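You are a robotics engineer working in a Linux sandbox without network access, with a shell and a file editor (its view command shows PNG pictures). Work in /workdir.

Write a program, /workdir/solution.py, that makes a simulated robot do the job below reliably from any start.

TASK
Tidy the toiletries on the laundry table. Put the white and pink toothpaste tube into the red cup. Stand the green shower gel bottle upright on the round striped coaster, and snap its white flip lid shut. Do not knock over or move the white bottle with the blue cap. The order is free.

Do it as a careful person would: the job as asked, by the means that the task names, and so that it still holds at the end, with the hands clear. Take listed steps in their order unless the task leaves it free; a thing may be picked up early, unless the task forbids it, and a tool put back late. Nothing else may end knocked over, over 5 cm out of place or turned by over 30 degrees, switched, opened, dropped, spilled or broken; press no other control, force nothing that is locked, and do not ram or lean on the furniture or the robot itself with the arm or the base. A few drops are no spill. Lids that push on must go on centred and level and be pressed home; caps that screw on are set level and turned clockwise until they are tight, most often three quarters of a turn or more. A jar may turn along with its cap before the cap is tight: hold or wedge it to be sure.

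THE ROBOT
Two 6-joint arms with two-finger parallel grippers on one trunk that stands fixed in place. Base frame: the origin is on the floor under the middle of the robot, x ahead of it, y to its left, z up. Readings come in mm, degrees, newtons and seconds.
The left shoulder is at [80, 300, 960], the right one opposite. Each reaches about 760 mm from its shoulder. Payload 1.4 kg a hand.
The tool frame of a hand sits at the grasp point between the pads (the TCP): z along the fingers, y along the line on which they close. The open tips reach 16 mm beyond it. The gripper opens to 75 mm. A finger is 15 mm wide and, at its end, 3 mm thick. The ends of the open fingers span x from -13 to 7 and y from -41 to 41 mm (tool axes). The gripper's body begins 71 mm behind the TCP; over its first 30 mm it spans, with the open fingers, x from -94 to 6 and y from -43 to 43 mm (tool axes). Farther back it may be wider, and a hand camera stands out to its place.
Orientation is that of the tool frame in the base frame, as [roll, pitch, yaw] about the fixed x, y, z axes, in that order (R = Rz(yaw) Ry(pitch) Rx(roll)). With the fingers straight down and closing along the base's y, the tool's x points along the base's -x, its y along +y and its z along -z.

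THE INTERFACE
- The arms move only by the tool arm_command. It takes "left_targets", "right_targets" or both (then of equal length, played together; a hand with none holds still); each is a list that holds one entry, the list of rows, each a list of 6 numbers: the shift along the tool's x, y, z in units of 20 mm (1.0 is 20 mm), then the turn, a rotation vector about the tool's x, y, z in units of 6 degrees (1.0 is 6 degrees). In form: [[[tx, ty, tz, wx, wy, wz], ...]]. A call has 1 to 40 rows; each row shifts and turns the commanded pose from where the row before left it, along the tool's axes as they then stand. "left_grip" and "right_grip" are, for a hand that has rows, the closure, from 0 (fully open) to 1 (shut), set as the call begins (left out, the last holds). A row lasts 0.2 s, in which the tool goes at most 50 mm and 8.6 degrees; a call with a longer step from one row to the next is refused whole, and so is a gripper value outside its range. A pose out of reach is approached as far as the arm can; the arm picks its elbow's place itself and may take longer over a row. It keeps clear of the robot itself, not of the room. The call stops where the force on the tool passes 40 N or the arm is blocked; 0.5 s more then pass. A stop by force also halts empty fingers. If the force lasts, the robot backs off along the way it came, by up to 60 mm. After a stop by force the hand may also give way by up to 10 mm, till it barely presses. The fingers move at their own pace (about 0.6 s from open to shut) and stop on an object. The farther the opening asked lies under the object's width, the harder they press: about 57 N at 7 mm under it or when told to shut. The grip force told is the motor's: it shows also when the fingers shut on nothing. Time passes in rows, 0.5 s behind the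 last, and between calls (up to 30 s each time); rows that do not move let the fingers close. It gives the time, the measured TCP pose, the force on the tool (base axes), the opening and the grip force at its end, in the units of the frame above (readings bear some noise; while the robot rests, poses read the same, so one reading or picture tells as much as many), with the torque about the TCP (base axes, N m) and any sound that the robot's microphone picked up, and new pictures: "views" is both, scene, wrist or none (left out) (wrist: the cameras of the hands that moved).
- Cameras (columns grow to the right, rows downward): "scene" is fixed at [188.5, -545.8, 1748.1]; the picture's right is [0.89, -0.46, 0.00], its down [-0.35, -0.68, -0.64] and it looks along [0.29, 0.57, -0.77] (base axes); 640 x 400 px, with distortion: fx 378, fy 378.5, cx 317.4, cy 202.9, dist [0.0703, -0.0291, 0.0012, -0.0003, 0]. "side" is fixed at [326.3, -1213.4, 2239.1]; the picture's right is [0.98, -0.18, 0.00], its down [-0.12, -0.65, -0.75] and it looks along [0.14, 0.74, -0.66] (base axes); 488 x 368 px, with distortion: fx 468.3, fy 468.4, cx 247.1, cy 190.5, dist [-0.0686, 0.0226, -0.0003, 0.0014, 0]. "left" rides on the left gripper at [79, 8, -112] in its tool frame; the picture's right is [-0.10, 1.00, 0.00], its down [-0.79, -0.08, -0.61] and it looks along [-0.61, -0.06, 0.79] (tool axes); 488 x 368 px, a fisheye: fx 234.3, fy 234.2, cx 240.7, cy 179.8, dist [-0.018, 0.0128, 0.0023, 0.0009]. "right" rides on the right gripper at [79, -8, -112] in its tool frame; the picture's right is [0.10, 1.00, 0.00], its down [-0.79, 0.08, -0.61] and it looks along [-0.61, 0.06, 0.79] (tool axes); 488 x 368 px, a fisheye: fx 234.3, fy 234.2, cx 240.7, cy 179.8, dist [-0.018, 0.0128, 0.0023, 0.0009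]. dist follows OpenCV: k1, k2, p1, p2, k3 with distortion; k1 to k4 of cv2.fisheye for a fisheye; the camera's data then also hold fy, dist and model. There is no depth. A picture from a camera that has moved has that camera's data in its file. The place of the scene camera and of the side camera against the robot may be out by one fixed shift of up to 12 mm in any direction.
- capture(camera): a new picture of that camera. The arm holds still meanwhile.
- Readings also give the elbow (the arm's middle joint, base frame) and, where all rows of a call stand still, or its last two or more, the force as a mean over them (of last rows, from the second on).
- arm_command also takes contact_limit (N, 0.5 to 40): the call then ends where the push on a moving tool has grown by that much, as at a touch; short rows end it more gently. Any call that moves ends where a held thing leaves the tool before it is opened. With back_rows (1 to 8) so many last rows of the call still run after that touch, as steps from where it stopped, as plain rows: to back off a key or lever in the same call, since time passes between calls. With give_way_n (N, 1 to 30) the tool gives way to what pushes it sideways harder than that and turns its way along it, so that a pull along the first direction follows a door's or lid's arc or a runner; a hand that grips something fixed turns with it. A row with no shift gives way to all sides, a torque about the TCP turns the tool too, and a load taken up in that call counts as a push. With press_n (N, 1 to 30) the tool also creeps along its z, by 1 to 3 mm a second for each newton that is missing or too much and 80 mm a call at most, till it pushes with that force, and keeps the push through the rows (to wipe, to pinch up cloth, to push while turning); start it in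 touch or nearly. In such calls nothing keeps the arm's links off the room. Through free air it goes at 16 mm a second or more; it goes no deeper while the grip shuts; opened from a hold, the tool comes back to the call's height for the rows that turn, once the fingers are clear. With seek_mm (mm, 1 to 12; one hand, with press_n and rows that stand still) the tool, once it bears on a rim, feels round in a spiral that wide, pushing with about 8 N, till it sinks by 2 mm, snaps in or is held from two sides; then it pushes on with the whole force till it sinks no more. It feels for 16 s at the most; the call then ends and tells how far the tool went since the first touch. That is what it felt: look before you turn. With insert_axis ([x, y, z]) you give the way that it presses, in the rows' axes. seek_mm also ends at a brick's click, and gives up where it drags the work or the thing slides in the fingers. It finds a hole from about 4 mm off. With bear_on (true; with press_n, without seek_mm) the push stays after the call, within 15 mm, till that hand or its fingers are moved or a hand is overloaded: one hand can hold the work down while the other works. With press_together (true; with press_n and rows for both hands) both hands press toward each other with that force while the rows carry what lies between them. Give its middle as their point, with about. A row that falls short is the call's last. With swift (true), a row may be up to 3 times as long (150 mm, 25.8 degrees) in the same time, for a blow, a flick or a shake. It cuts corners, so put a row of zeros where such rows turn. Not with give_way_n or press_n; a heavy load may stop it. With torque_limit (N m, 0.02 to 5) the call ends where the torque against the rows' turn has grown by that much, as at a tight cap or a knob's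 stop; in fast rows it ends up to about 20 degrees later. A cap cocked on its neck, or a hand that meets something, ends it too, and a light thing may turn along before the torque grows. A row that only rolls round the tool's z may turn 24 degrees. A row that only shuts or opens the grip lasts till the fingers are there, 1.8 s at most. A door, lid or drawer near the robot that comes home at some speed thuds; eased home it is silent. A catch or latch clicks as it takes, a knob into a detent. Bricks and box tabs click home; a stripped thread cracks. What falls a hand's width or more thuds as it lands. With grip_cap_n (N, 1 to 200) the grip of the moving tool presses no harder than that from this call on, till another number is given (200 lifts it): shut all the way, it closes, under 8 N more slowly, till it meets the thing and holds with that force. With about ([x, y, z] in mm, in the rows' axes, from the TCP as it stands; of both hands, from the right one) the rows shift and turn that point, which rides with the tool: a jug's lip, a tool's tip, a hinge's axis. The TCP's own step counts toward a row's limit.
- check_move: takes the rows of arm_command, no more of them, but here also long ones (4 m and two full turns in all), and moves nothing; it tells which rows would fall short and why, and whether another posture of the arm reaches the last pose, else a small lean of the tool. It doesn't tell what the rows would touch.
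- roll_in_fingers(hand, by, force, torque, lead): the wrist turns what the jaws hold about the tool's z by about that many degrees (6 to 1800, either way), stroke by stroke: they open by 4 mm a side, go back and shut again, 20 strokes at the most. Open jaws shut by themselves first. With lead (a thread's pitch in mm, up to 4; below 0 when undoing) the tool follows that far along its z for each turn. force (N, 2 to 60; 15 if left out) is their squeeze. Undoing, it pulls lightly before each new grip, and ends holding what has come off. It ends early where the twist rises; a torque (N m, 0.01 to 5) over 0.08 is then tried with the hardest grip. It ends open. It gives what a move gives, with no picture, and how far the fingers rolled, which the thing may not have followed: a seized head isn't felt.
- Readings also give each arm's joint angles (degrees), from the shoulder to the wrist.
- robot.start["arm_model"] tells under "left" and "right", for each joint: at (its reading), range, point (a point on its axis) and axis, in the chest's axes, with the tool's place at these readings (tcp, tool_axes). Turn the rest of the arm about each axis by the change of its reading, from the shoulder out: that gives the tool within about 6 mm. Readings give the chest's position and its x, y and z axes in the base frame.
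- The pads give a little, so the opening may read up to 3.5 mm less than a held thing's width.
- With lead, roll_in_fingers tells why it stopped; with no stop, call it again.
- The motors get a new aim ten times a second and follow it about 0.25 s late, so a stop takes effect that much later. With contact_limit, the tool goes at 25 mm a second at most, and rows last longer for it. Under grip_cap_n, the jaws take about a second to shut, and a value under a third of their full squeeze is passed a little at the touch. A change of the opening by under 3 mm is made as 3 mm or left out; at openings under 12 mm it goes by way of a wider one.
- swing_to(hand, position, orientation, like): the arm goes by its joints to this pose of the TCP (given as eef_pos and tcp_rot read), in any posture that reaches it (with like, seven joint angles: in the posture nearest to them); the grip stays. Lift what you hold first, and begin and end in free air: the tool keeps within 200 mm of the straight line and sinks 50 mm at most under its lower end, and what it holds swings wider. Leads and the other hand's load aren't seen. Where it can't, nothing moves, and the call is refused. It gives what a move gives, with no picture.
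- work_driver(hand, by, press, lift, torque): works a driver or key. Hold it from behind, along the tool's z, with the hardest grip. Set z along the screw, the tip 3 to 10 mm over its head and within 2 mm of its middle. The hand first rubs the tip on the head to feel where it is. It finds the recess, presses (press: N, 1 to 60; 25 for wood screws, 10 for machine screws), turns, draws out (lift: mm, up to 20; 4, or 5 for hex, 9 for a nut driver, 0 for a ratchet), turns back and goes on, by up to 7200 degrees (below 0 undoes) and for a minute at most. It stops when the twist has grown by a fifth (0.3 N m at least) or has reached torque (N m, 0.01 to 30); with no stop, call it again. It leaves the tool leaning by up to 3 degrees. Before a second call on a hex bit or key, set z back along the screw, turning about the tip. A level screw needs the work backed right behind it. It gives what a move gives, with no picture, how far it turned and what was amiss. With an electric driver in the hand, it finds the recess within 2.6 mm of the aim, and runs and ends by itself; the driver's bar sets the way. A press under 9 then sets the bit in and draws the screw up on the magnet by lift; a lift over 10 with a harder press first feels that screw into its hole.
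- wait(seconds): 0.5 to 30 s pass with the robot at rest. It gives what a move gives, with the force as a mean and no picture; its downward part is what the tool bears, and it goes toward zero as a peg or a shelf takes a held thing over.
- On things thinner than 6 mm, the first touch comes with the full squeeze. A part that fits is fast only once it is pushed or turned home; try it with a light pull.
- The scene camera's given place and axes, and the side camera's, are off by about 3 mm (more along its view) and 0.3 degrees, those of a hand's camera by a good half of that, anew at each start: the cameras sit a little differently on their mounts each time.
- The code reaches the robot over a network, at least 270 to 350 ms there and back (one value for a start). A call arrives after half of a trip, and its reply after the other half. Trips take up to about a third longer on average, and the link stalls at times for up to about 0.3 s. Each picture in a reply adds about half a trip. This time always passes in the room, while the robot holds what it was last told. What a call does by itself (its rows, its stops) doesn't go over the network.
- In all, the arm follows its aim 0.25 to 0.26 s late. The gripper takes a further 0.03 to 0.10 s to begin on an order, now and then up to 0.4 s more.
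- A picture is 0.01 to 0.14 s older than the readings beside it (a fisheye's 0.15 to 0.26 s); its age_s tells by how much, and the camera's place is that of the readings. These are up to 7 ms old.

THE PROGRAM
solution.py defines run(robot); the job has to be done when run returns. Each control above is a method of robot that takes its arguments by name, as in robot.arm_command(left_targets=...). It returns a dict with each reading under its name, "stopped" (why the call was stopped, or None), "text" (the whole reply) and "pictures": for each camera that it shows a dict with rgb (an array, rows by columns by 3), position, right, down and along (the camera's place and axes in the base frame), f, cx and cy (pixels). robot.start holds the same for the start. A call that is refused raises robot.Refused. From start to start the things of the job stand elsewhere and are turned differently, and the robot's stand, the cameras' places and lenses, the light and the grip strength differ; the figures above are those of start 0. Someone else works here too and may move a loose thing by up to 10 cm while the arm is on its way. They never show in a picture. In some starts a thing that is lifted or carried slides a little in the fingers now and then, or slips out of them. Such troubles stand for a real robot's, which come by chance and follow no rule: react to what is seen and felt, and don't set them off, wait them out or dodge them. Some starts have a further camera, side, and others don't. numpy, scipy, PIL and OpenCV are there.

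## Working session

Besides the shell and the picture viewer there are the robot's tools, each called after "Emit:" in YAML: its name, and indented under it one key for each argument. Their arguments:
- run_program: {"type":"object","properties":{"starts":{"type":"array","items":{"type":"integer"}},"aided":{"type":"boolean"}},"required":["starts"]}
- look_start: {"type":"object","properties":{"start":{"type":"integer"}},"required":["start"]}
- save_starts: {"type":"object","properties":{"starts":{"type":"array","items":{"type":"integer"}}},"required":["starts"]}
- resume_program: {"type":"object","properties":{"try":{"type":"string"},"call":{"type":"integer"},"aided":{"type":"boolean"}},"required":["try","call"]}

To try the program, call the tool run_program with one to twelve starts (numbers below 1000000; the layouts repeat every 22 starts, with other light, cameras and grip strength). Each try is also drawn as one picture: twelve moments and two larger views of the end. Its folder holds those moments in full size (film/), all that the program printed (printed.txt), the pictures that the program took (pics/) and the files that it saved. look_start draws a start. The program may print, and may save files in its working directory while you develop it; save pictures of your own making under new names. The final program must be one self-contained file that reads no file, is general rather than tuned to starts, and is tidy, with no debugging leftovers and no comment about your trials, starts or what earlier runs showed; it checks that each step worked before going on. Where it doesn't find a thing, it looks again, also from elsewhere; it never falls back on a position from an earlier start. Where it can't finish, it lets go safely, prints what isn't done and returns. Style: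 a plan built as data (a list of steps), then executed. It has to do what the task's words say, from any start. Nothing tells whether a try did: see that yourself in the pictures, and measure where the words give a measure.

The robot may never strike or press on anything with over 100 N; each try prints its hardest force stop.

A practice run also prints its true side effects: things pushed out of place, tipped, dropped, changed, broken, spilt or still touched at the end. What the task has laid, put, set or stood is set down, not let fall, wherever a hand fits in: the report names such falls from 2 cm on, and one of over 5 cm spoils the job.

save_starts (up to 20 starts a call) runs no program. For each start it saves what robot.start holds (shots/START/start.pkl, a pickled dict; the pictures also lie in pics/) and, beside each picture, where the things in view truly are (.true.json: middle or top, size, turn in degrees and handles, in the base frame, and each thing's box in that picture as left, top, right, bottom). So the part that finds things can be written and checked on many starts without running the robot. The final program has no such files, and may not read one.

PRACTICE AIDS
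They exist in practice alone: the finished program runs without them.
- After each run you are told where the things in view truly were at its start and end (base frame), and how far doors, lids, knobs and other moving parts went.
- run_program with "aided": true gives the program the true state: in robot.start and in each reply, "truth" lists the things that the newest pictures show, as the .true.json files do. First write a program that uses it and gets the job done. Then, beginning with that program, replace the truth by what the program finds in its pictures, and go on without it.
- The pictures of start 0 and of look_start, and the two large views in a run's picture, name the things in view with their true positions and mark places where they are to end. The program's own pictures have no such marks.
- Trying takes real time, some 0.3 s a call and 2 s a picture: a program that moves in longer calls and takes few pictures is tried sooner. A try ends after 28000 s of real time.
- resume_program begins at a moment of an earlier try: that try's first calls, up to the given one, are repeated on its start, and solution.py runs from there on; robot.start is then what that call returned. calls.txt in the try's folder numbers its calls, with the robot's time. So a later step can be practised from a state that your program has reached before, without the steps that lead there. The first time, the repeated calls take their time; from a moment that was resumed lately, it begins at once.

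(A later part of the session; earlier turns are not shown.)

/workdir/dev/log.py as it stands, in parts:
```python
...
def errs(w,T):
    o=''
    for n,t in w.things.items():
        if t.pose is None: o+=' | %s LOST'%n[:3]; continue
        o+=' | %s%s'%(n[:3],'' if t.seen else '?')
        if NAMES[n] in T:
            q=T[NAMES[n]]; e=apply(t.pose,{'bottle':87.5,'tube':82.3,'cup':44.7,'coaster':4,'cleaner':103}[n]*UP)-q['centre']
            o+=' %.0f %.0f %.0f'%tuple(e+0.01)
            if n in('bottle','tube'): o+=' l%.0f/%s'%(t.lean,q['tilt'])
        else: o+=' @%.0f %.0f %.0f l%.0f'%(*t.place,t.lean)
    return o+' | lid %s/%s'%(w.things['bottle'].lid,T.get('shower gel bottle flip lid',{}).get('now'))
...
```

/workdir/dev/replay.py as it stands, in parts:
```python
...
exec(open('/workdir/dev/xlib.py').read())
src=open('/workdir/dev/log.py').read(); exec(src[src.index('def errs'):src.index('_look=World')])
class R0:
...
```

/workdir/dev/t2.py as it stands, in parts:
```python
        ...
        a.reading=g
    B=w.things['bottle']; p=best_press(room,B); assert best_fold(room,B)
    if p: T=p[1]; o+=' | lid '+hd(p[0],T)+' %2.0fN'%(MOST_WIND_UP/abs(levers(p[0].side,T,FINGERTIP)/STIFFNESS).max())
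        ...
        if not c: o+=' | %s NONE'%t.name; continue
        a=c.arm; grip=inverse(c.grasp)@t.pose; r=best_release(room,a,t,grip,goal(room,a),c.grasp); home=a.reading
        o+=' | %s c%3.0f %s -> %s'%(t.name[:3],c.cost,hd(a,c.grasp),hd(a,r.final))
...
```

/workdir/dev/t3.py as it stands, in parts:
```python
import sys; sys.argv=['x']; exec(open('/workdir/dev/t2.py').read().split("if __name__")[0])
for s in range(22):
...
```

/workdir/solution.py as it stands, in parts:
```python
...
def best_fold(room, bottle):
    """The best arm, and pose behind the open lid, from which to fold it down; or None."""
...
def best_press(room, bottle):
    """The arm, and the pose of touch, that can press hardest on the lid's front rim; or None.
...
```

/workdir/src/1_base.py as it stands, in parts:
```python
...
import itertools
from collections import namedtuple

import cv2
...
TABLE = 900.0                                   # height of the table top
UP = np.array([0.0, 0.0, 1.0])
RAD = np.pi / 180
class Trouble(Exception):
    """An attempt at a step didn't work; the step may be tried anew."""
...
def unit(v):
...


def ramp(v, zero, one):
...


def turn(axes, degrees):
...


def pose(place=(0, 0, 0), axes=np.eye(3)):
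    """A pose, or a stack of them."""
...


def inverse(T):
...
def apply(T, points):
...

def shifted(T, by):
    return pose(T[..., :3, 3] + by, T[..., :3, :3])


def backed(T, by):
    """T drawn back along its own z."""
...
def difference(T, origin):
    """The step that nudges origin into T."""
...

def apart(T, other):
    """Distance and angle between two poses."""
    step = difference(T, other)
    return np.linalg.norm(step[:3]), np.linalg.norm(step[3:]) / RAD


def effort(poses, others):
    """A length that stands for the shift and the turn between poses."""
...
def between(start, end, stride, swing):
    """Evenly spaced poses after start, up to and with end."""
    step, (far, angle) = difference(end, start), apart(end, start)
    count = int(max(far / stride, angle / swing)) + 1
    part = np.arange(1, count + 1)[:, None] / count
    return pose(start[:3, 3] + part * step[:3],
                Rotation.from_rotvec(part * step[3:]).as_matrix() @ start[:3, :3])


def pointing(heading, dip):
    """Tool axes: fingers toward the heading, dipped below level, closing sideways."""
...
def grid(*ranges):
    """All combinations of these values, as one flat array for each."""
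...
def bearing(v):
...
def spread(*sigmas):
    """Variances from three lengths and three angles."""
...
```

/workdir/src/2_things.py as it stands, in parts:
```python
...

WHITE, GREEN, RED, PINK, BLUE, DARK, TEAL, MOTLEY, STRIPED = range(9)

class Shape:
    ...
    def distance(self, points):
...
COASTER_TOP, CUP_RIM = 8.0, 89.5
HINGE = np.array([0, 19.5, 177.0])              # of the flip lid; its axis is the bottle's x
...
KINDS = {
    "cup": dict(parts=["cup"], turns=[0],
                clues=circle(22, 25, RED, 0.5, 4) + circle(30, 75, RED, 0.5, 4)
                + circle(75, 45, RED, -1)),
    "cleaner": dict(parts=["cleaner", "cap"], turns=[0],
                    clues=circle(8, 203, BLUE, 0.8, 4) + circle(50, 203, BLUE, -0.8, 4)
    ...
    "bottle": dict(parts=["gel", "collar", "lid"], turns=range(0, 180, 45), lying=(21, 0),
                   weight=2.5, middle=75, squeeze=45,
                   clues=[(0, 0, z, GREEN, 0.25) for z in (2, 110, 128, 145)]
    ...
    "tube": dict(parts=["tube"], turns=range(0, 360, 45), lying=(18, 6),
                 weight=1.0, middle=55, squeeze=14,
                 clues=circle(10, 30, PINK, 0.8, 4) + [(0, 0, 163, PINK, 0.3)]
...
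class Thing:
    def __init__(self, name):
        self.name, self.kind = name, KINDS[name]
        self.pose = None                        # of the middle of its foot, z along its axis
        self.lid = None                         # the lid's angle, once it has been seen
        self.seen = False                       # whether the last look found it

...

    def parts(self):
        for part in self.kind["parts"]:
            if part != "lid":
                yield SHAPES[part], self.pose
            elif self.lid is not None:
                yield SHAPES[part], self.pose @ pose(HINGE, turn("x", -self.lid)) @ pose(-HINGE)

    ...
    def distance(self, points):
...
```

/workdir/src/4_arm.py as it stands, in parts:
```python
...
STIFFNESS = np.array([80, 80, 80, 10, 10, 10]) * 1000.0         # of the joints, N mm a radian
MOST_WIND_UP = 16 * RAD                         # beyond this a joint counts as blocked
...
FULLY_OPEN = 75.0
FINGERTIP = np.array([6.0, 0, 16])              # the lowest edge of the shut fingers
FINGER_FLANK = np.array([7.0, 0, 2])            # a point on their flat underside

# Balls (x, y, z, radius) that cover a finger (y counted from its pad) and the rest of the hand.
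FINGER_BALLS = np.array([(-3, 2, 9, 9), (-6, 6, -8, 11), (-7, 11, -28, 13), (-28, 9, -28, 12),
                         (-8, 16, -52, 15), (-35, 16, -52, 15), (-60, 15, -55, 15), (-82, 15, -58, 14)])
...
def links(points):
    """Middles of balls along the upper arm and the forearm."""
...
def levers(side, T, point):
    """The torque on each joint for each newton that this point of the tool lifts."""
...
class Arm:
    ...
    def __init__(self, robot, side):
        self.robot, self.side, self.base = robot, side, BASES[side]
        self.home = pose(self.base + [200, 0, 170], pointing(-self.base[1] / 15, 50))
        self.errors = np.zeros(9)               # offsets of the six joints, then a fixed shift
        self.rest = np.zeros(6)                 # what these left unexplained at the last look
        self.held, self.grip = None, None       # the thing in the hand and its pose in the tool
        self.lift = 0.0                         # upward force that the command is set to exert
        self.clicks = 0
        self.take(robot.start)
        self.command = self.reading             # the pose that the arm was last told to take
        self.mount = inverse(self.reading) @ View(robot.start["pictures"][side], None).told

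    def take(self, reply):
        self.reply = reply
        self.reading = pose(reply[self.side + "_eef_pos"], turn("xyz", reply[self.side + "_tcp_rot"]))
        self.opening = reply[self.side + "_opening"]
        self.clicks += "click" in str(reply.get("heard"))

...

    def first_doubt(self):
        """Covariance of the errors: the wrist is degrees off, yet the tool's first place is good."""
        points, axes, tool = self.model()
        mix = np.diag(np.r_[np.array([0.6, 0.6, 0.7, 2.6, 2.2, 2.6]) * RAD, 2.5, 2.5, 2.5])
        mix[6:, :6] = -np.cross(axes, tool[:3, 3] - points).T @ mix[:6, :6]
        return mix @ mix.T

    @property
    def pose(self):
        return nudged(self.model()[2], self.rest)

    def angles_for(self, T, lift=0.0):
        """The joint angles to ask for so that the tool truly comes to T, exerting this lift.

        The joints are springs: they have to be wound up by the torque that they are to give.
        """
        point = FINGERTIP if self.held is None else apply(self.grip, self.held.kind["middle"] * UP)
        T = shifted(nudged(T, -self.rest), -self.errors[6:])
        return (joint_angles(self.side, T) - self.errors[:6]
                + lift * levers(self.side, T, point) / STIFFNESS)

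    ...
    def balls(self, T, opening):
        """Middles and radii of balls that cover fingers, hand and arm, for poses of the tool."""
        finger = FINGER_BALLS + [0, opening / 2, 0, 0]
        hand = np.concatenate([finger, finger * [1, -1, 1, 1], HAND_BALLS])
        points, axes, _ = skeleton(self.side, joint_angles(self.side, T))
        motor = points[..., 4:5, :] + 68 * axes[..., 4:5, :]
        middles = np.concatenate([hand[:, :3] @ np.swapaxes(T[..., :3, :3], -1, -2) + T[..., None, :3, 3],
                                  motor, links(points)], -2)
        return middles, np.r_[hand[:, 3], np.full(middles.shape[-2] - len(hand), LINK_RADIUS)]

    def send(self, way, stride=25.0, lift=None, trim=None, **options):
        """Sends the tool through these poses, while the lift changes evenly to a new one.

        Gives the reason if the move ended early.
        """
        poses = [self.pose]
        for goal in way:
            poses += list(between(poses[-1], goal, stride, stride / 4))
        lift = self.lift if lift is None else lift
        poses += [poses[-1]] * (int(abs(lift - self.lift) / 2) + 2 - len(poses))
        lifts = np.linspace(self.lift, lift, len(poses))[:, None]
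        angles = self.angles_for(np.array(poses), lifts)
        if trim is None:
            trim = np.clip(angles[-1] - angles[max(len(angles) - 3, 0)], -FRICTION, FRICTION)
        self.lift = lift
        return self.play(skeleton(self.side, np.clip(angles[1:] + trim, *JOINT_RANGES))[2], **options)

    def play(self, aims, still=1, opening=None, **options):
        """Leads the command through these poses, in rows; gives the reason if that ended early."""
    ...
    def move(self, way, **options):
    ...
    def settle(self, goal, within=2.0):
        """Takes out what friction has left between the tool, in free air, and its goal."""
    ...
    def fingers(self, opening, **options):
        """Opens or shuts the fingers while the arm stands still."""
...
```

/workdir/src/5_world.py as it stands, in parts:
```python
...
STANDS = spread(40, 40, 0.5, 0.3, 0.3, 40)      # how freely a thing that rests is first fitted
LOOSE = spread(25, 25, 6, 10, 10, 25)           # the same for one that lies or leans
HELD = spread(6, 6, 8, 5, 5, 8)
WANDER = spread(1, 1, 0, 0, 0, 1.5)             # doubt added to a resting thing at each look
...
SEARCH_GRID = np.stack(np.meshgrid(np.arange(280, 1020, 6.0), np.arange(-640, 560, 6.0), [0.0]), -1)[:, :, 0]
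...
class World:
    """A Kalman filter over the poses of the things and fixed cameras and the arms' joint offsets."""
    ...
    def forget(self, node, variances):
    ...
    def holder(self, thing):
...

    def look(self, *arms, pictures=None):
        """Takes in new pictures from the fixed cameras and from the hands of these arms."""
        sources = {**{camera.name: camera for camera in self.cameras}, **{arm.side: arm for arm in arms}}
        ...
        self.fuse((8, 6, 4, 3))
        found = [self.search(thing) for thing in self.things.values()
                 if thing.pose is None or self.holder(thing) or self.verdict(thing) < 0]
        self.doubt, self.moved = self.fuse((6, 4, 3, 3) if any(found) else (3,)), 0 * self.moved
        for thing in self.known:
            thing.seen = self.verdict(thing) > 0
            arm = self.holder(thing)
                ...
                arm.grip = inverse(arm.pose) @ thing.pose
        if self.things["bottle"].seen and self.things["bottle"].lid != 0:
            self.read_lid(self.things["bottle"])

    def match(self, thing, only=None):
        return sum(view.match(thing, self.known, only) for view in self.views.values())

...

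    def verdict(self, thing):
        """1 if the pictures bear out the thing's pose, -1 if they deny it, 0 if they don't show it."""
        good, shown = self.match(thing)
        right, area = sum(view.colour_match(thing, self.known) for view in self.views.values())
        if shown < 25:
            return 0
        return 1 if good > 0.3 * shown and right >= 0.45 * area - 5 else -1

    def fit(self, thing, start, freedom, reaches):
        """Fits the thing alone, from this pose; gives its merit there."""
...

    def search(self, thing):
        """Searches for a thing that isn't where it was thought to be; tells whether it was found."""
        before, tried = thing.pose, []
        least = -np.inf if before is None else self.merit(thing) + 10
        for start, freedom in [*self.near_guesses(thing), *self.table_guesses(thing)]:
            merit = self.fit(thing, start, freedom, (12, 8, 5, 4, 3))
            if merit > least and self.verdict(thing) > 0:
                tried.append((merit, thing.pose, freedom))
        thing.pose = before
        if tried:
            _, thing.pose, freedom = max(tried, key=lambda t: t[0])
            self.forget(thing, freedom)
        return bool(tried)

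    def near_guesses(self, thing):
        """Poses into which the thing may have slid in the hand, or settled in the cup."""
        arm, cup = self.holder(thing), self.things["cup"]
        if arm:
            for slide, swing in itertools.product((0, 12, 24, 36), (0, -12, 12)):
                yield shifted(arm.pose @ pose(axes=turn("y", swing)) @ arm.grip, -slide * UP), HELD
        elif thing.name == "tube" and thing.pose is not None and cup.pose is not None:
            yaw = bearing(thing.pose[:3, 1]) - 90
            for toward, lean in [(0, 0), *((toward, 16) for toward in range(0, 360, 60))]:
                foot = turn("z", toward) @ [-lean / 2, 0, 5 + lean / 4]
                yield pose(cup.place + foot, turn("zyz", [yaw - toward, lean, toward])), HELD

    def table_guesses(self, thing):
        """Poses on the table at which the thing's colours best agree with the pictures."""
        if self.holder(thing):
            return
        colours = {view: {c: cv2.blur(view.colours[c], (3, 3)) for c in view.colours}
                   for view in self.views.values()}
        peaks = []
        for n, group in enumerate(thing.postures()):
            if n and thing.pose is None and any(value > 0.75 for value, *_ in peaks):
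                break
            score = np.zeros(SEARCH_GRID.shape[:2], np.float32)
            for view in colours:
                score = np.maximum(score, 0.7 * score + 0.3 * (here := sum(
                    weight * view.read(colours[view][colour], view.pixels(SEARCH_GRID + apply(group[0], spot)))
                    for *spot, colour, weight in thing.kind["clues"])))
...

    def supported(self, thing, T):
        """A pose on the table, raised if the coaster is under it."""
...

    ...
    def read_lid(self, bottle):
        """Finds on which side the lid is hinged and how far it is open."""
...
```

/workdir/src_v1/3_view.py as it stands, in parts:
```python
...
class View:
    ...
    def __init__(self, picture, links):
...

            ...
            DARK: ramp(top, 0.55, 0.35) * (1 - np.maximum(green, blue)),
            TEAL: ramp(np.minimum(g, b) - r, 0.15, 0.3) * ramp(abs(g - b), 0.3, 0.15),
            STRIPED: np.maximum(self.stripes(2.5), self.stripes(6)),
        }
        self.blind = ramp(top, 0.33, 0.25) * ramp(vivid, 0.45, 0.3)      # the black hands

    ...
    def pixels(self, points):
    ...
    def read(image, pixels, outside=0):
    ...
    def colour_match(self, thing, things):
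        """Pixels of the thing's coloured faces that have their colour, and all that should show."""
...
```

```bash
cd /workdir && cat > src/6_ways.py <<'E'
# ---------------------------------------------------------------- finding a way

class Room:
    """Tells how clear a pose is and finds ways between poses."""

    def __init__(self, world):
        self.world, self.random = world, np.random.default_rng(1)
        self.first_places = {}
        self.note_table()

    def note_table(self):
        """Takes the corners of the table's part in use from where the things were first seen."""
        self.first_places = {**{thing: thing.place for thing in self.world.known}, **self.first_places}
        places = np.array([*self.first_places.values()]).reshape(-1, 3)
        self.low, self.high = places.min(0, initial=1000), places.max(0, initial=-1000)

    def free(self, spots, thing):
        """Which of these spots lie on the table, well clear of all but this thing."""
        inside = ((spots > self.low - 12) & (spots < self.high + 12))[..., :2].all(-1)
        gaps = [other.distance(spots) for other in self.world.known if other is not thing]
        return inside & (np.min(gaps, 0) > 50)

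    def furniture(self, points):
        """Distance to the zones beside, behind and above the work."""
        x, y, z = np.moveaxis(points, -1, 0)
        left, right = max(420, self.high[1] + 130), min(-385, self.low[1] - 115)
        return np.min([left - y, 890 - x,
                       np.maximum.reduce([y - right, 340 - x, z - 1180]),
                       np.maximum.reduce([left - 100 - y, 240 - x, 1285 - z]),
                       np.maximum(690 - x, 1285 - z)], 0)

    def clearance(self, arm, tools, opening, load=None, ignore=None, underway=False):
        """For poses of the tool: how far the arm and its load (thing, grip) keep from all else.

        Underway, the other arm counts where it is. At work it will be at home, and the fingers
        may come close to the table.
        """
        middles, radii = arm.balls(tools, opening)
        if load is not None:
            ignore, grip = load
            skin = placed(tools, apply(grip, ignore.skin()))
            middles = np.concatenate([middles, skin], -2)
            radii = np.r_[radii, np.zeros(skin.shape[-2])]
        coaster = self.world.things["coaster"]
        ground = middles[..., 2] - TABLE + 5
        if coaster.pose is not None:
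            ground = np.minimum(ground, coaster.distance(middles))
        if not underway:
            ground[..., :2 * len(FINGER_BALLS)] += 25
        gaps = [thing.distance(middles) for thing in self.world.known if thing not in (ignore, coaster)]
        other = next(other for other in self.world.arms.values() if other is not arm)
        centres, sizes = other.balls(other.pose if underway else other.home, FULLY_OPEN)
        gaps.append((cdist(middles.reshape(-1, 3), centres) - sizes - 10).min(1).reshape(ground.shape))
        return (np.min([ground, self.furniture(middles), *gaps], 0) - radii).min(-1)

    def stopovers(self, arm, start, goal):
        """Poses that a way from start to goal might pass through; a load stays over the table."""
        ends, count, draw = np.array([start, goal]), 60, self.random.uniform
        near = [shifted(backed(ends, back), up * UP) for back in (0, 60) for up in (0, 40, 110)][1:]
        line = between(start, goal, 5, 2)
        some = line[self.random.integers(len(line), size=count)]
        places = some[:, :3, 3] + draw([-130, -130, 0], [60, 130, 0], (count, 3))
        places[:, 2] += 230 * draw(0, 1, count) ** 2
        heading = bearing(places - arm.base) + draw(-35, 35, count)
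        if arm.held is None:
            axes = pointing(heading, draw(10, 70, count))
        else:
            axes = turn("z", (heading - bearing(some[:, :3, 1]) + 90)[:, None]) @ some[:, :3, :3]
        poses = np.concatenate([*near, pose(places, axes)])
        nearest = -np.inf if arm.held is None else min(self.low[0], *ends[:, 0, 3]) - 15
        return poses[(np.hypot(*(poses[:, :2, 3] - arm.base[:2]).T) > 170) & (poses[:, 0, 3] > nearest)]

    def way(self, arm, goal, opening):
        """Poses that lead the tool to the goal, as clear of everything as can be had."""
        ends, load = np.array([arm.pose, goal]), arm.held and (arm.held, arm.grip)

        def spare(poses):
            return (self.clearance(arm, poses, opening, load, underway=True),
                    arm.leeway(poses, arm.weight))

        def passable(poses, margin):
            (gap, leeway), away = spare(poses), effort(poses[:, None], ends)
            return ((gap > (end_gaps - 2 + 0.2 * away).min(1, initial=margin))
                    & (leeway > (end_leeway - 0.5 + 0.03 * away).min(1, initial=2)))

        end_gaps, end_leeway = spare(ends)
        for margin in (28, 28, 18, 18, 10, 10):
            nodes = self.stopovers(arm, *ends)
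            nodes = np.concatenate([ends, nodes[passable(nodes, margin)]])
            height = np.maximum(nodes[:, 2, 3] - ends[:, 2, 3].min(), 0) * (load is not None)
            cost = effort(nodes[:, None], nodes) * (1 + np.add.outer(height, height) / 150) + 30
            path = cheapest_path(cost, lambda a, b: passable(between(*nodes[[a, b]], 12, 4), margin).all())
            if path:
                return list(nodes[path])
        raise Trouble(f"no clear way for the {arm.side} arm")


def cheapest_path(cost, is_open):
    """The nodes after node 0, up to node 1, on the cheapest path whose legs are all open."""
    shut, opened = 1e6, set()
    while True:
        total, onward = dijkstra(cost, indices=1, return_predecessors=True)
        if total[0] >= shut:
            return None
        path = [0]
        while path[-1] != 1:
            path.append(onward[path[-1]])
        for a, b in sorted(set(zip(path, path[1:])) - opened):
            if not is_open(a, b):
                cost[a, b] = cost[b, a] = shut
                break
            opened.add((a, b))
        else:
            return path[1:]


E
cat > src/7_choices.py <<'E'
# ---------------------------------------------------------------- where to grip, where to let go

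Aims = namedtuple("Aims", "final entry cost")           # poses of a thing; it comes in by entry
Carry = namedtuple("Carry", "cost arm grasp")
Release = namedtuple("Release", "cost final entry")     # poses of the tool
STAND_OFF = 65.0                                        # the hand comes and goes straight this far
HOVER = 25.0
NEAR = 14.0                                             # a pose this near needs no new look
HANDY = np.array([470.0, 0, TABLE])                     # both hands can turn every way near here
FOLDED = 20                                             # a lid open no wider can be pressed from above
LID_FRONT = np.array([0, -12, 187.5])                   # where the fingers meet the folded lid
YAWS = pose(axes=turn("z", np.arange(0, 360, 10)[:, None]))


def aims_at(arm, places, options):
    """Aims for an upright thing, turned any way, at or under these places.

    An option is (lean, shift, depth, rise, price): leaning and shifted toward the arm, to spare
    its reach, the foot ends depth under the place and comes in from rise over it.
    """
    places = np.reshape(places, (-1, 3))
    ahead, aims = pose(places, turn("z", bearing(places - arm.base)[:, None]))[:, None], []
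    for lean, shift, depth, rise, price in options:
        T = (ahead @ pose([-shift, 0, 0], turn("y", -lean)) @ YAWS).reshape(-1, 4, 4)
        aims.append((backed(T, depth), backed(T, -rise), np.full(len(T), float(price))))
    return Aims(*map(np.concatenate, zip(*aims)))


def on_coaster(room, arm, thing):
    return aims_at(arm, room.world.things["coaster"].place + COASTER_TOP * UP,
                   [(0, 0, 0, HOVER, 0), (0, 9, 0, HOVER, 15), (4, 9, 0, HOVER, 30)])


def in_cup(room, arm, thing):
    return aims_at(arm, room.world.things["cup"].place + CUP_RIM * UP,
                   [(0, 0, 81, 20, 0), (8, 5, 81, 22, 4), (15, 10, 80, 24, 10),
                    (22, 12, 71, 25, 22), (0, 0, 68, 20, 30), (30, 12, 60, 28, 45)])


def right_below(room, arm, thing):
    spot = np.r_[thing.place[:2], TABLE]
    rise = np.clip(thing.place[2] - TABLE, 8, HOVER)
    return aims_at(arm, spot, [(0, 0, 0, rise, 0 if room.free(spot, thing) else np.inf)])


def table_spots(room):
    x, y = grid(np.arange(room.low[0], room.high[0], 35), np.arange(room.low[1], room.high[1], 35))
    spots = np.stack([x, y, TABLE + 0 * x], -1)
    return spots[np.linalg.norm(spots - HANDY, axis=1).argsort()]


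def stood_handy(room, arm, thing):
    spots = table_spots(room)
    aims = aims_at(arm, spots[room.free(spots, thing)][:40], [(0, 0, 0, HOVER, 0)])
    return aims._replace(cost=np.linalg.norm(aims.final[:, :3, 3] - HANDY, axis=1) / 10)


def laid_handy(room, arm, thing):
    """Aims for laying a thing down near the robot, its foot toward it, to be stood up from there."""
    spots, middle = table_spots(room)[:60], 85 * UP
    lying = next(group for group in thing.postures() if abs(group[0][2, 2]) < 0.5)
    lying = max(lying, key=lambda T: T[2, :2] @ thing.pose[2, :2])
    turned = YAWS @ shifted(lying, -apply(lying, middle) * [1, 1, 0])
    final = shifted(turned, (spots - TABLE * UP)[:, None]).reshape(-1, 4, 4)
    final = final[room.free(placed(final, np.outer([0, 1, 2], middle)), thing).all(1)]
    outward = placed(final, [middle])[:, 0] - arm.base
    cost = np.linalg.norm(outward, axis=1) / 5 - 60 * (unit(outward) * final[:, :3, 2]).sum(1)
    return Aims(final, shifted(final, HOVER * UP), cost - cost.min(initial=np.inf))


def standing_grasps(thing):
    """Poses of the tool in which its fingers can shut on the thing, and what speaks against each."""
    heights, deeper = ((158,), 8) if thing.name == "bottle" else ((112, 124), 0)
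    heading, dip, height = grid(np.arange(0, 360, 10.0), np.arange(0, 65, 7.5), heights)
    tools = backed(pose(apply(thing.pose, np.outer(height, UP)), pointing(heading, dip)), -deeper)
    askew = np.degrees(np.arccos(np.clip(abs(tools[:, :3, 1] @ thing.pose[:3, 1]), 0, 1)))
    if thing.name == "bottle":
        return tools, 12 * ramp(askew, 35, 10) + abs(dip - 25) / 5
    cost = askew / 2 + abs(dip - 25) / 5 + (height - 112) / 4
    return tools[askew < 36], cost[askew < 36]


def lying_grasps(room, thing):
    """The same for a thing that lies: across its axis, with the open tips just over the table."""
    heights, prices = np.array(thing.kind["lying grips"], float).T
    which, flip, slant, tilt = grid(range(len(heights)), (0, 180), range(-60, 61, 10), range(-18, 19, 6))
    axes = pointing(bearing(thing.pose[:3, 2]), 90) @ turn("zyx", np.c_[flip, slant, tilt])
    tools = pose(apply(thing.pose, np.outer(heights[which], UP)), axes)
    tips, coaster = placed(tools, OPEN_TIPS), room.world.things["coaster"]
    ground = TABLE + (0 if coaster.pose is None else COASTER_TOP * (coaster.distance(tips) < 8))
    back = np.maximum((ground + 3 - tips[..., 2]).max(1), 0) / -axes[:, 2, 2]
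    cost = prices[which] + abs(slant) / 10 + abs(tilt) / 2 + 15 * ramp(back, 5, 12)
    return shifted(tools, -back[:, None] * axes[..., 2])[back < 12], cost[back < 12]


def tightness(leeway, gap):
    """What speaks against poses that leave little leeway or clearance."""
    return np.where((leeway > 1.5) & (gap > 6),
                    25 * ramp(leeway, 15, 0) ** 2 + 40 * ramp(gap, 35, 5) ** 2, np.inf)


def detour(start, poses):
    """What speaks against going to these poses rather than staying at the start."""
    way = effort(start, poses)
    return way / 25 + 5 * ramp(way, NEAR, 2 * NEAR)


def best_release(room, arm, thing, grip, aims, start, limit=np.inf):
    """The best way to bring the thing, so held, to one of the aims, or None."""
    final, entry, best = aims.final @ inverse(grip), aims.entry @ inverse(grip), None
    ways = np.array([final, entry, backed(final, STAND_OFF)])
    leeway = arm.leeway(ways, np.array([0, thing.kind["weight"], 0])[:, None, None]).min(0)
    cost = aims.cost + detour(start, entry)
    at_least = cost + tightness(leeway, np.inf)
    for k in np.array_split(at_least.argsort()[:150], 6):
        k = k[at_least[k] < limit]
        if len(k):
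            gap = np.minimum(room.clearance(arm, ways[:, k], 60, ignore=thing).min(0),
                             room.clearance(arm, shifted(entry[k], 30 * UP), 0, (thing, grip)))
            total = cost[k] + tightness(leeway[k], gap)
            if total.min() < limit:
                limit, n = total.min(), k[total.argmin()]
                best = Release(limit, final[n], entry[n])
    return best


def best_carry(room, thing, goal):
    """The best arm and grasp with which to bring the thing to its goal, or None."""
    best, limit = None, np.inf
    tools, own_cost = lying_grasps(room, thing) if thing.lies else standing_grasps(thing)
    ways = np.array([tools, shifted(tools, HOVER * UP), backed(tools, STAND_OFF)])
    for arm in room.world.arms.values():
        leeway = arm.leeway(ways, np.array([0, thing.kind["weight"], 0])[:, None, None]).min(0)
        k, aims = np.flatnonzero(leeway > 0), goal(room, arm, thing)
        if not len(k) or not len(aims.cost):
            continue
        gap = room.clearance(arm, ways[:, k], FULLY_OPEN, ignore=thing).min(0)
        cost = own_cost[k] + tightness(leeway[k], gap) + detour(arm.pose, ways[2, k])
        for grasp, so_far in zip(tools[k[cost.argsort()]], np.sort(cost)):
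            if so_far >= limit:
                break
            grip = inverse(grasp) @ thing.pose
            release = best_release(room, arm, thing, grip, aims, grasp, limit - so_far)
            if release:
                limit = so_far + release.cost
                best = Carry(limit, arm, grasp)
    return best


def lid_arc(bottle, axes, angles):
    """Poses of the tool whose fingertips lie on the outside of the lid at these angles."""
    tips = apply(bottle.pose, [HINGE + turn("x", -angle) @ [0, -29, 7.4] for angle in angles])
    return pose(tips[:, None] - axes @ FINGERTIP, axes)


def cheapest(options):
    """The arm and the pose of least cost, from (arm, poses, costs) for each arm."""
    arm, poses, cost = min(options, key=lambda option: option[2].min())
    if cost.min() == np.inf:
        raise Trouble("no arm reaches the lid")
    return arm, poses[cost.argmin()]


def folds(room, bottle):
    """For each arm: poses behind the open lid from which to fold it down, and their costs."""
    aside, dip = grid(np.arange(-60, 61, 10.0), np.arange(15, 61, 5.0))
    for arm in room.world.arms.values():
        axes = pointing(bearing(bottle.place - arm.base) + aside, dip)
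        low, high = lid_arc(bottle, axes, [0, bottle.lid])
        start = shifted(high, 35 * bottle.pose[:3, :3] @ turn("x", -bottle.lid) @ UP)
        ways = np.array([low, high, start, shifted(high, HOVER * UP)])
        tight = tightness(arm.leeway(ways).min(0), room.clearance(arm, ways, 0, ignore=bottle).min(0))
        yield arm, start, tight + abs(dip - 30) / 5 + detour(arm.pose, start)


def presses(room, bottle):
    """For each arm: poses in which the shut fingers lie flat on the lid's front rim, and their costs.

    The wrist can press hardest with the hand turned far aside.
    """
    for arm in room.world.arms.values():
        heading = bearing(bottle.place - arm.base) + np.arange(-65, 66, 2.5)
        from_hinge = -np.cos((heading - bearing(bottle.pose[:3, 1])) * RAD)
        axes = pointing(heading, 1 + 4 * from_hinge)
        touch = pose(apply(bottle.pose, LID_FRONT) - axes @ FINGER_FLANK, axes)
        ways = np.array([touch, shifted(touch, HOVER * UP)])
        leeway = np.minimum(arm.leeway(ways).min(0), arm.leeway(touch, -30) + 2)
        tight = tightness(leeway, room.clearance(arm, ways, 0, ignore=bottle).min(0))
        strength = MOST_WIND_UP / abs(levers(arm.side, touch, FINGER_FLANK) / STIFFNESS).max(-1)
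        yield arm, touch, (tight + detour(arm.pose, ways[1])) / 5 - strength + 2 * from_hinge


E
cat > src/8_work.py <<'E'
# ---------------------------------------------------------------- doing the work

LOOKOUTS = [(-30, 320, 60), (30, 320, 60), (0, 420, 45)]        # heading, reach and dip of the hand
LAST_LEG = 110.0                                # this far from its goal, the hand stops for a look
EMPTY = 1.5                                     # fingers that are less open hold nothing
LOOSENED = 18.0                                 # a thing that has slid this far is gripped anew


class Worker:
    def __init__(self, robot):
        self.world = World(robot)
        self.room = Room(self.world)
        self.arms = list(self.world.arms.values())
        self.bottle, self.tube, self.cup, self.coaster = (
            self.world.things[name] for name in ("bottle", "tube", "cup", "coaster"))
        self.withdrawn = False                  # both hands are at home and have looked from there
        self.lid_clicked = False

    # ------------------------------------------------------------ going and looking

    def travel(self, arm, goal, opening=None, short_by=0.0):
        self.withdrawn = False
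        way = [arm.pose, *self.room.way(arm, goal, arm.opening if opening is None else opening)]
        poses = np.concatenate([between(a, b, 10, 3) for a, b in zip(way, way[1:])])
        left = np.r_[np.cumsum(effort(poses[:0:-1], poses[-2::-1]))[::-1], 0]
        stride = 2 if arm.held else 3
        poses = poses[left >= short_by] if left[0] > 1.6 * short_by else poses
        arm.move(poses[::-stride][::-1], stride=40, opening=opening)

    def park(self, arm):
        if effort(arm.pose, arm.home) > 40:
            self.travel(arm, arm.home)

    def feel(self, arm):
        """Makes sure that the hand still has what it took."""
        arm.play([], still=3)
        if arm.opening < EMPTY:
            raise Trouble(f"the {self.world.release(arm).name} has slipped out of the fingers")

    def look(self, arm, *things):
        """Looks from where the arm is; these things must not be gone."""
        if arm.held:
            self.feel(arm)
        self.world.look(arm)
        if arm.held and arm.held.seen < 1:
            self.feel(arm)
        for thing in things:
            if thing.seen < 0:
                raise Trouble(f"the {thing.name} is no longer where it was")

    def approach(self, choose, things, opening=None):
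        """Goes to the pose that choose names and looks from there, until the choice stays the same."""
        for visit in range(10):
            arm, ready, choice = choose()
            if visit and effort(arm.pose, ready) < NEAR:
                arm.settle(ready)
                return arm, choice
            for other in self.arms:
                if other is not arm:
                    self.park(other)
            self.travel(arm, ready, opening, LAST_LEG)
            self.look(arm, *things)
        raise Trouble("the things don't keep still")

    def survey(self):
        """Draws both hands back and looks at everything."""
        if not self.world.known:
            self.world.look()
            self.room.note_table()
        for arm in self.arms:
            self.park(arm)
        self.world.look(*self.arms)
        self.world.drop_denied()
        self.room.note_table()
        self.withdrawn = True

    def find(self):
        """Surveys the table and, while a thing is missing, looks for it from elsewhere."""
        self.survey()
        for arm, (heading, reach, dip) in itertools.product(self.arms, LOOKOUTS):
            if not self.all_found():
                place = arm.base + turn("z", heading) @ [reach, 0, 200]
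                with suppress(Trouble):
                    self.park(next(other for other in self.arms if other is not arm))
                    self.travel(arm, pose(place, pointing(heading, dip)))
                    self.world.look(arm)
                    self.room.note_table()

    def recover(self):
        """After trouble: looks at what has happened, and again with the hands drawn back."""
        for arm in self.arms:
            if effort(arm.pose, arm.home) > 40:
                arm.send([])
                self.world.look(arm)
                try:
                    self.park(arm)
                except Trouble:
                    arm.send([shifted(backed(arm.pose, 40), 20 * UP)], stride=10)
        with suppress(Trouble):
            self.survey()

    # ------------------------------------------------------------ the lid

    def note_click(self, arm):
        if arm.clicked:
            self.lid_clicked, self.bottle.lid = True, 0

    def fold_lid(self):
        def choose():
            arm, start = cheapest(folds(self.room, self.bottle))
            return arm, start, start[None, :3, :3]

        arm, axes = self.approach(choose, [self.bottle], opening=0)
        if self.bottle.lid > FOLDED:
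            arc = lid_arc(self.bottle, axes, np.arange(self.bottle.lid, 9, -10))[:, 0]
            arm.clicked = False
            arm.move(arc, stride=6)
            arm.settle(arc[-1], within=3)
            self.note_click(arm)
            arm.move([shifted(arc[-1], HOVER * UP)], stride=10)
            self.look(arm, self.bottle)

    def press_lid(self):
        def choose():
            if self.bottle.lid > FOLDED or self.bottle.lies:
                raise Trouble("the lid isn't ready to be pressed")
            arm, touch = cheapest(presses(self.room, self.bottle))
            return arm, shifted(touch, HOVER * UP), touch

        arm, touch = self.approach(choose, [self.bottle], opening=0)
        arm.clicked = False
        arm.move([shifted(touch, 8 * UP)], stride=8)
        arm.settle(shifted(touch, 8 * UP))
        arm.move([touch], stride=4)
        for force in np.arange(3, 42, 2.5):
            stopped = arm.send([touch], lift=-force, still=2)
            off = arm.pose[:3, 3] - touch[:3, 3]
            if stopped or arm.clicked or np.hypot(*off[:2]) > 10 or off[2] < -12 - force * 0.6:
                break
        self.note_click(arm)
        arm.move([touch])
        arm.move([shifted(touch, HOVER * UP)], stride=10)
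        self.look(arm, self.bottle)

    # ------------------------------------------------------------ carrying

    def take_up(self, thing, goals):
        """Grips the thing so that it can be brought to the first of the goals that allows it."""
        def choose():
            for goal in goals:
                carry = best_carry(self.room, thing, goal)
                if carry:
                    return carry.arm, backed(carry.grasp, STAND_OFF), carry.grasp
            raise Trouble(f"no arm can take the {thing.name}")

        arm, grasp = self.approach(choose, [thing], opening=FULLY_OPEN)
        arm.move([backed(grasp, 25)], stride=12)
        arm.settle(backed(grasp, 25), within=3)
        arm.move([grasp], stride=8)
        arm.settle(grasp)
        arm.fingers(0, grip_cap_n=thing.kind["squeeze"])
        if arm.opening < EMPTY:
            arm.fingers(FULLY_OPEN)
            arm.move([backed(grasp, STAND_OFF)], stride=10)
            raise Trouble(f"the fingers missed the {thing.name}")
        arm.held, arm.grip = thing, inverse(arm.pose) @ thing.pose
        arm.send([shifted(arm.pose, HOVER * UP)], stride=6)
        return arm

    def set_down(self, arm, goals, target):
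        """Brings the held thing to the first of the goals that its grip allows."""
        thing = arm.held

        def choose():
            for goal in goals:
                aims = goal(self.room, arm, thing)
                release = len(aims.cost) and best_release(self.room, arm, thing, arm.grip, aims, arm.pose)
                if release:
                    return arm, release.entry, release
            raise Trouble(f"the {thing.name} can't be put down as it is held")

        _, release = self.approach(choose, target)
        almost = shifted(release.final, 8 * UP)
        arm.move([almost], stride=8)
        arm.settle(almost, within=3)
        arm.move([shifted(release.final, -2 * UP)], lift=0, stride=4, still=2)
        self.let_go(arm)

    def let_go(self, arm):
        arm.send([], lift=0, trim=np.zeros(6))
        arm.fingers(min(arm.opening + 40, FULLY_OPEN))
        self.world.release(arm)
        arm.move([backed(shifted(arm.pose, 4 * UP), STAND_OFF)], stride=10)
        self.world.look(arm)

    def carry(self, thing, goal, *target):
        """Carries the thing to its goal or, failing that, to where it can be taken up better."""
        goals = [goal, stood_handy, laid_handy]
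        arm = self.take_up(thing, goals if thing.lies else goals[:2])
        held_at = inverse(arm.grip)[:3, 3]
        for attempt in range(5):
            try:
                self.look(arm)
                slid = np.linalg.norm(inverse(arm.grip)[:3, 3] - held_at)
                first = [right_below] if slid > LOOSENED and not thing.lies else []
                if attempt < 3:
                    return self.set_down(arm, first + goals, target)
                return self.set_down(arm, [right_below, *goals[1:]], [])
            except Trouble as trouble:
                if arm.held is None:
                    raise
                print(f"while carrying the {thing.name}: {trouble}")
        height = apply(arm.pose @ arm.grip, thing.skin())[:, 2].min() - TABLE
        arm.send([shifted(arm.pose, -height * UP)], stride=5, contact_limit=8)
        self.let_go(arm)

    # ------------------------------------------------------------ checks

    def knows(self, names):
        return all(self.world.things[name].pose is not None for name in names)

    def all_found(self):
        return self.knows(KINDS)

    def bottle_on_coaster(self):
        foot = apply(inverse(self.coaster.pose), self.bottle.place)
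        return self.bottle.seen >= 0 and self.bottle.lean < 6 and np.hypot(*foot[:2]) < 20

    def tube_in_cup(self):
        foot = apply(inverse(self.cup.pose), self.tube.place)
        return self.tube.seen >= 0 and not self.tube.lies and np.hypot(*foot[:2]) < 35 and foot[2] < 50


E
cat > src/9_plan.py <<'E'
# ---------------------------------------------------------------- the plan

Step = namedtuple("Step", "goal needs tries do done")

PLAN = [
    Step("find the things", [], 4, Worker.find, Worker.all_found),
    Step("have the gel bottle upright for its lid", ["bottle"], 4,
         lambda w: w.carry(w.bottle, stood_handy), lambda w: w.lid_clicked or not w.bottle.lies),
    Step("fold the flip lid down", ["bottle"], 5, Worker.fold_lid, lambda w: w.bottle.lid <= FOLDED),
    Step("snap the flip lid shut", ["bottle"], 4, Worker.press_lid, lambda w: w.lid_clicked),
    Step("stand the gel bottle on the coaster", ["bottle", "coaster"], 10,
         lambda w: w.carry(w.bottle, on_coaster, w.coaster), Worker.bottle_on_coaster),
    Step("put the toothpaste tube into the cup", ["tube", "cup"], 10,
         lambda w: w.carry(w.tube, in_cup, w.cup), Worker.tube_in_cup),
    Step("draw the hands back and look over the work", [], 6, Worker.survey, lambda w: w.withdrawn),
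]


def run(robot):
    worker, tried = Worker(robot), Counter()

    def is_done(step):
        return worker.knows(step.needs) and step.done(worker)

    def is_due(step):
        return worker.knows(step.needs) and tried[step.goal] < step.tries and not is_done(step)

    while step := next(filter(is_due, PLAN), None):
        tried[step.goal] += 1
        try:
            step.do(worker)
        except (Trouble, robot.Refused) as trouble:
            print(f"{step.goal}: {trouble}")
            worker.recover()
    left = [step.goal for step in PLAN if not is_done(step)]
    print("Not done: " + "; ".join(left) if left else "All done.")
E
python3 - <<'E'
def sub(f,a,b):
    s=open(f).read(); assert a in s,(f,a); open(f,'w').write(s.replace(a,b,1))
f='src/1_base.py'
sub(f,"from collections import namedtuple\n","from collections import Counter, namedtuple\nfrom contextlib import suppress\n")
sub(f,'''def shifted(T, by):''','''def placed(poses, points):
    """The same points in each of a stack of poses."""
    return points @ np.swapaxes(poses[..., :3, :3], -1, -2) + poses[..., None, :3, 3]


def shifted(T, by):''')
sub(f,'''def apart(T, other):
    """Distance and angle between two poses."""
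    step = difference(T, other)
    return np.linalg.norm(step[:3]), np.linalg.norm(step[3:]) / RAD


''','')
sub(f,'''    step, (far, angle) = difference(end, start), apart(end, start)
    count = int(max(far / stride, angle / swing)) + 1
''','''    step = difference(end, start)
    count = int(max(np.linalg.norm(step[:3]) / stride, np.linalg.norm(step[3:]) / RAD / swing)) + 1
''')
f='src/2_things.py'
sub(f,"WHITE, GREEN, RED, PINK, BLUE, DARK, TEAL, MOTLEY, STRIPED = range(9)","WHITE, GREEN, RED, PINK, BLUE, DARK, MOTLEY, STRIPED = range(8)")
sub(f,"weight=2.5, middle=75, squeeze=45,","weight=2.5, middle=75, squeeze=45, lying_grips=[(170, 0), (95, 20)],")
sub(f,"weight=1.0, middle=55, squeeze=14,","weight=1.0, middle=55, squeeze=14, lying_grips=[(104, 0), (92, 4), (45, 8)],")
sub(f,"self.seen = False                       # whether the last look found it","self.seen = 0                           # the last look's verdict on that pose")
sub(f,"""    def parts(self):""","""    @property
    def lies(self):
        return self.lean > 40

    def parts(self):""")
sub('src/7_choices.py','"lying grips"','"lying_grips"')
sub('src/3_view.py',"            TEAL: ramp(np.minimum(g, b) - r, 0.15, 0.3) * ramp(abs(g - b), 0.3, 0.15),\n","")
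f='src/4_arm.py'
sub(f,"\n# Balls (x","OPEN_TIPS = np.array([(x, y, 16.0) for x in (-13, 7) for y in (-41, 41)])\n\n# Balls (x")
sub(f,"self.clicks = 0\n","self.clicked = False                    # whether a click has been heard\n")
sub(f,'self.clicks += "click" in','self.clicked |= "click" in')
sub(f,"""    def angles_for(self""","""    @property
    def weight(self):
        return self.held.kind["weight"] if self.held else 0.0

    def angles_for(self""")
sub(f,"lift = self.lift if lift is None else lift","lift = self.weight if lift is None else lift")
sub(f,"""np.concatenate([hand[:, :3] @ np.swapaxes(T[..., :3, :3], -1, -2) + T[..., None, :3, 3],
                                  motor, links(points)], -2)""","np.concatenate([placed(T, hand[:, :3]), motor, links(points)], -2)")
f='src/5_world.py'
s=open(f).read()
a=s.index("    def look(self"); b=s.index("    def match(self")
s=s[:a]+'''    def release(self, arm):
        """Notes that the hand no longer holds its thing, which then rests on what is under it."""
        thing, arm.held, cup = arm.held, None, self.things["cup"]
        thing.pose = arm.pose @ arm.grip
        if thing.lean > 10 or cup.pose is not None and np.hypot(*(thing.place - cup.place)[:2]) < 45:
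            self.forget(thing, HELD)
        else:
            yaw = turn("z", bearing(thing.pose[:3, 0]))
            thing.pose = self.supported(thing, pose([*thing.place[:2], TABLE], yaw))
            self.forget(thing, SET_DOWN)
        return thing

    def drop_denied(self):
        for thing in self.known:
            if thing.seen < 0:
                thing.pose = None

'''+s[a:]
s=s.replace("""        found = [self.search(thing) for thing in self.things.values()
                 if thing.pose is None or self.holder(thing) or self.verdict(thing) < 0]
""","""        found = [self.search(thing) for thing in self.things.values()
                 if thing.pose is None or self.holder(thing) or self.verdict(thing) < 1]
""")
s=s.replace("thing.seen = self.verdict(thing) > 0","thing.seen = self.verdict(thing)")
s=s.replace("""        if self.things["bottle"].seen and self.things["bottle"].lid != 0:
            self.read_lid(self.things["bottle"])
""","""        bottle = self.things["bottle"]
        if bottle.pose is not None and bottle.seen > 0 and bottle.lid != 0:
            self.read_lid(bottle)
""")
a=s.index("    def verdict(self"); b=s.index("    def fit(self")
s=s[:a]+'''    def verdict(self, thing):
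        """1 if the pictures bear out the thing's pose, -1 if they deny it, 0 if they leave it open."""
        good, shown = self.match(thing)
        right, area = sum(view.colour_match(thing, self.known) for view in self.views.values())
        if good > 0.3 * shown + 5 and right > 0.45 * area - 5:
            return 1
        return -1 if good < 0.12 * shown - 8 or right < 0.2 * area - 10 else 0

'''+s[b:]
a=s.index("    def search(self"); b=s.index("    def supported(self")
s=s[:a]+'''    def search(self, thing):
        """Searches for a better pose of the thing, near the old one first; tells whether it found one."""
        before, best = thing.pose, None
        least = -np.inf if before is None else self.merit(thing) + 10
        postures = [] if self.holder(thing) else list(thing.postures())
        for guesses in (list(self.near_guesses(thing)), self.table_guesses(thing, postures[:1], STANDS),
                        self.table_guesses(thing, postures[1:], LOOSE)):
            for start, freedom in guesses:
                merit = self.fit(thing, start, freedom, (12, 8, 5, 4, 3))
                if merit > least and self.verdict(thing) > 0:
                    least, best = merit, (thing.pose, freedom, self.match(thing))
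            if best and best[2][0] > 0.45 * best[2][1] + 10:
                break
        thing.pose = best[0] if best else before
        if best:
            self.forget(thing, best[1])
        return bool(best)

    def near_guesses(self, thing):
        """Poses into which the thing may have slid or swung in the hand, or settled in the cup."""
        arm, cup = self.holder(thing), self.things["cup"]
        if arm:
            wide = range(-84, 85, 12) if self.verdict(thing) < 1 else ()
            for slide, swing in [*itertools.product((0, 12, 24, 36), (0, -12, 12)), *((0, a) for a in wide)]:
                yield shifted(arm.pose @ pose(axes=turn("y", swing)) @ arm.grip, -slide * UP), HELD
        elif thing.name == "tube" and thing.pose is not None and cup.pose is not None:
            yaw = bearing(thing.pose[:3, 1]) - 90
            for toward, lean in [(0, 0), *((toward, 16) for toward in range(0, 360, 60))]:
                foot = turn("z", toward) @ [-lean / 2, 0, 5 + lean / 4]
                yield pose(cup.place + foot, turn("zyz", [yaw - toward, lean, toward])), HELD

    def table_guesses(self, thing, groups, freedom):
        """Poses from these groups, at the places where the thing's colours best fit the pictures."""
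        peaks = []
        for group in groups:
            score = np.zeros(SEARCH_GRID.shape[:2], np.float32)
            for view in self.views.values():
                here = sum(weight * view.read(view.blurred[colour],
                                              view.pixels(SEARCH_GRID + apply(group[0], spot)))
                           for *spot, colour, weight in thing.kind["clues"])
                score = np.maximum(np.maximum(score, here), 0.7 * score + 0.3 * here)
            for _ in range(4 if len(groups) == 1 else 1):
                at = np.unravel_index(score.argmax(), score.shape)
                peaks.append((score[at], SEARCH_GRID[at], group))
                score[np.linalg.norm(SEARCH_GRID - SEARCH_GRID[at], axis=-1) < 45] = 0
        peaks.sort(key=lambda peak: -peak[0])
        for value, place, group in peaks[:5]:
            if value > max(0.2, 0.5 * peaks[0][0]):
                yield from ((self.supported(thing, shifted(T, place)), freedom) for T in group)

'''+s[b:]
s=s.replace("HELD = spread","SET_DOWN = spread(6, 6, 1, 0.7, 0.7, 8)\nHELD = spread")
open(f,'w').write(s)
sub('src/3_view.py',"        self.blind =","        self.blurred = {colour: cv2.blur(share, (3, 3)) for colour, share in self.colours.items()}\n        self.blind =")
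sub('dev/log.py',"'' if t.seen else '?'","['?','','!'][t.seen]")
sub('dev/t1.py',"'' if t.seen else '?'","['?','','!'][t.seen]")
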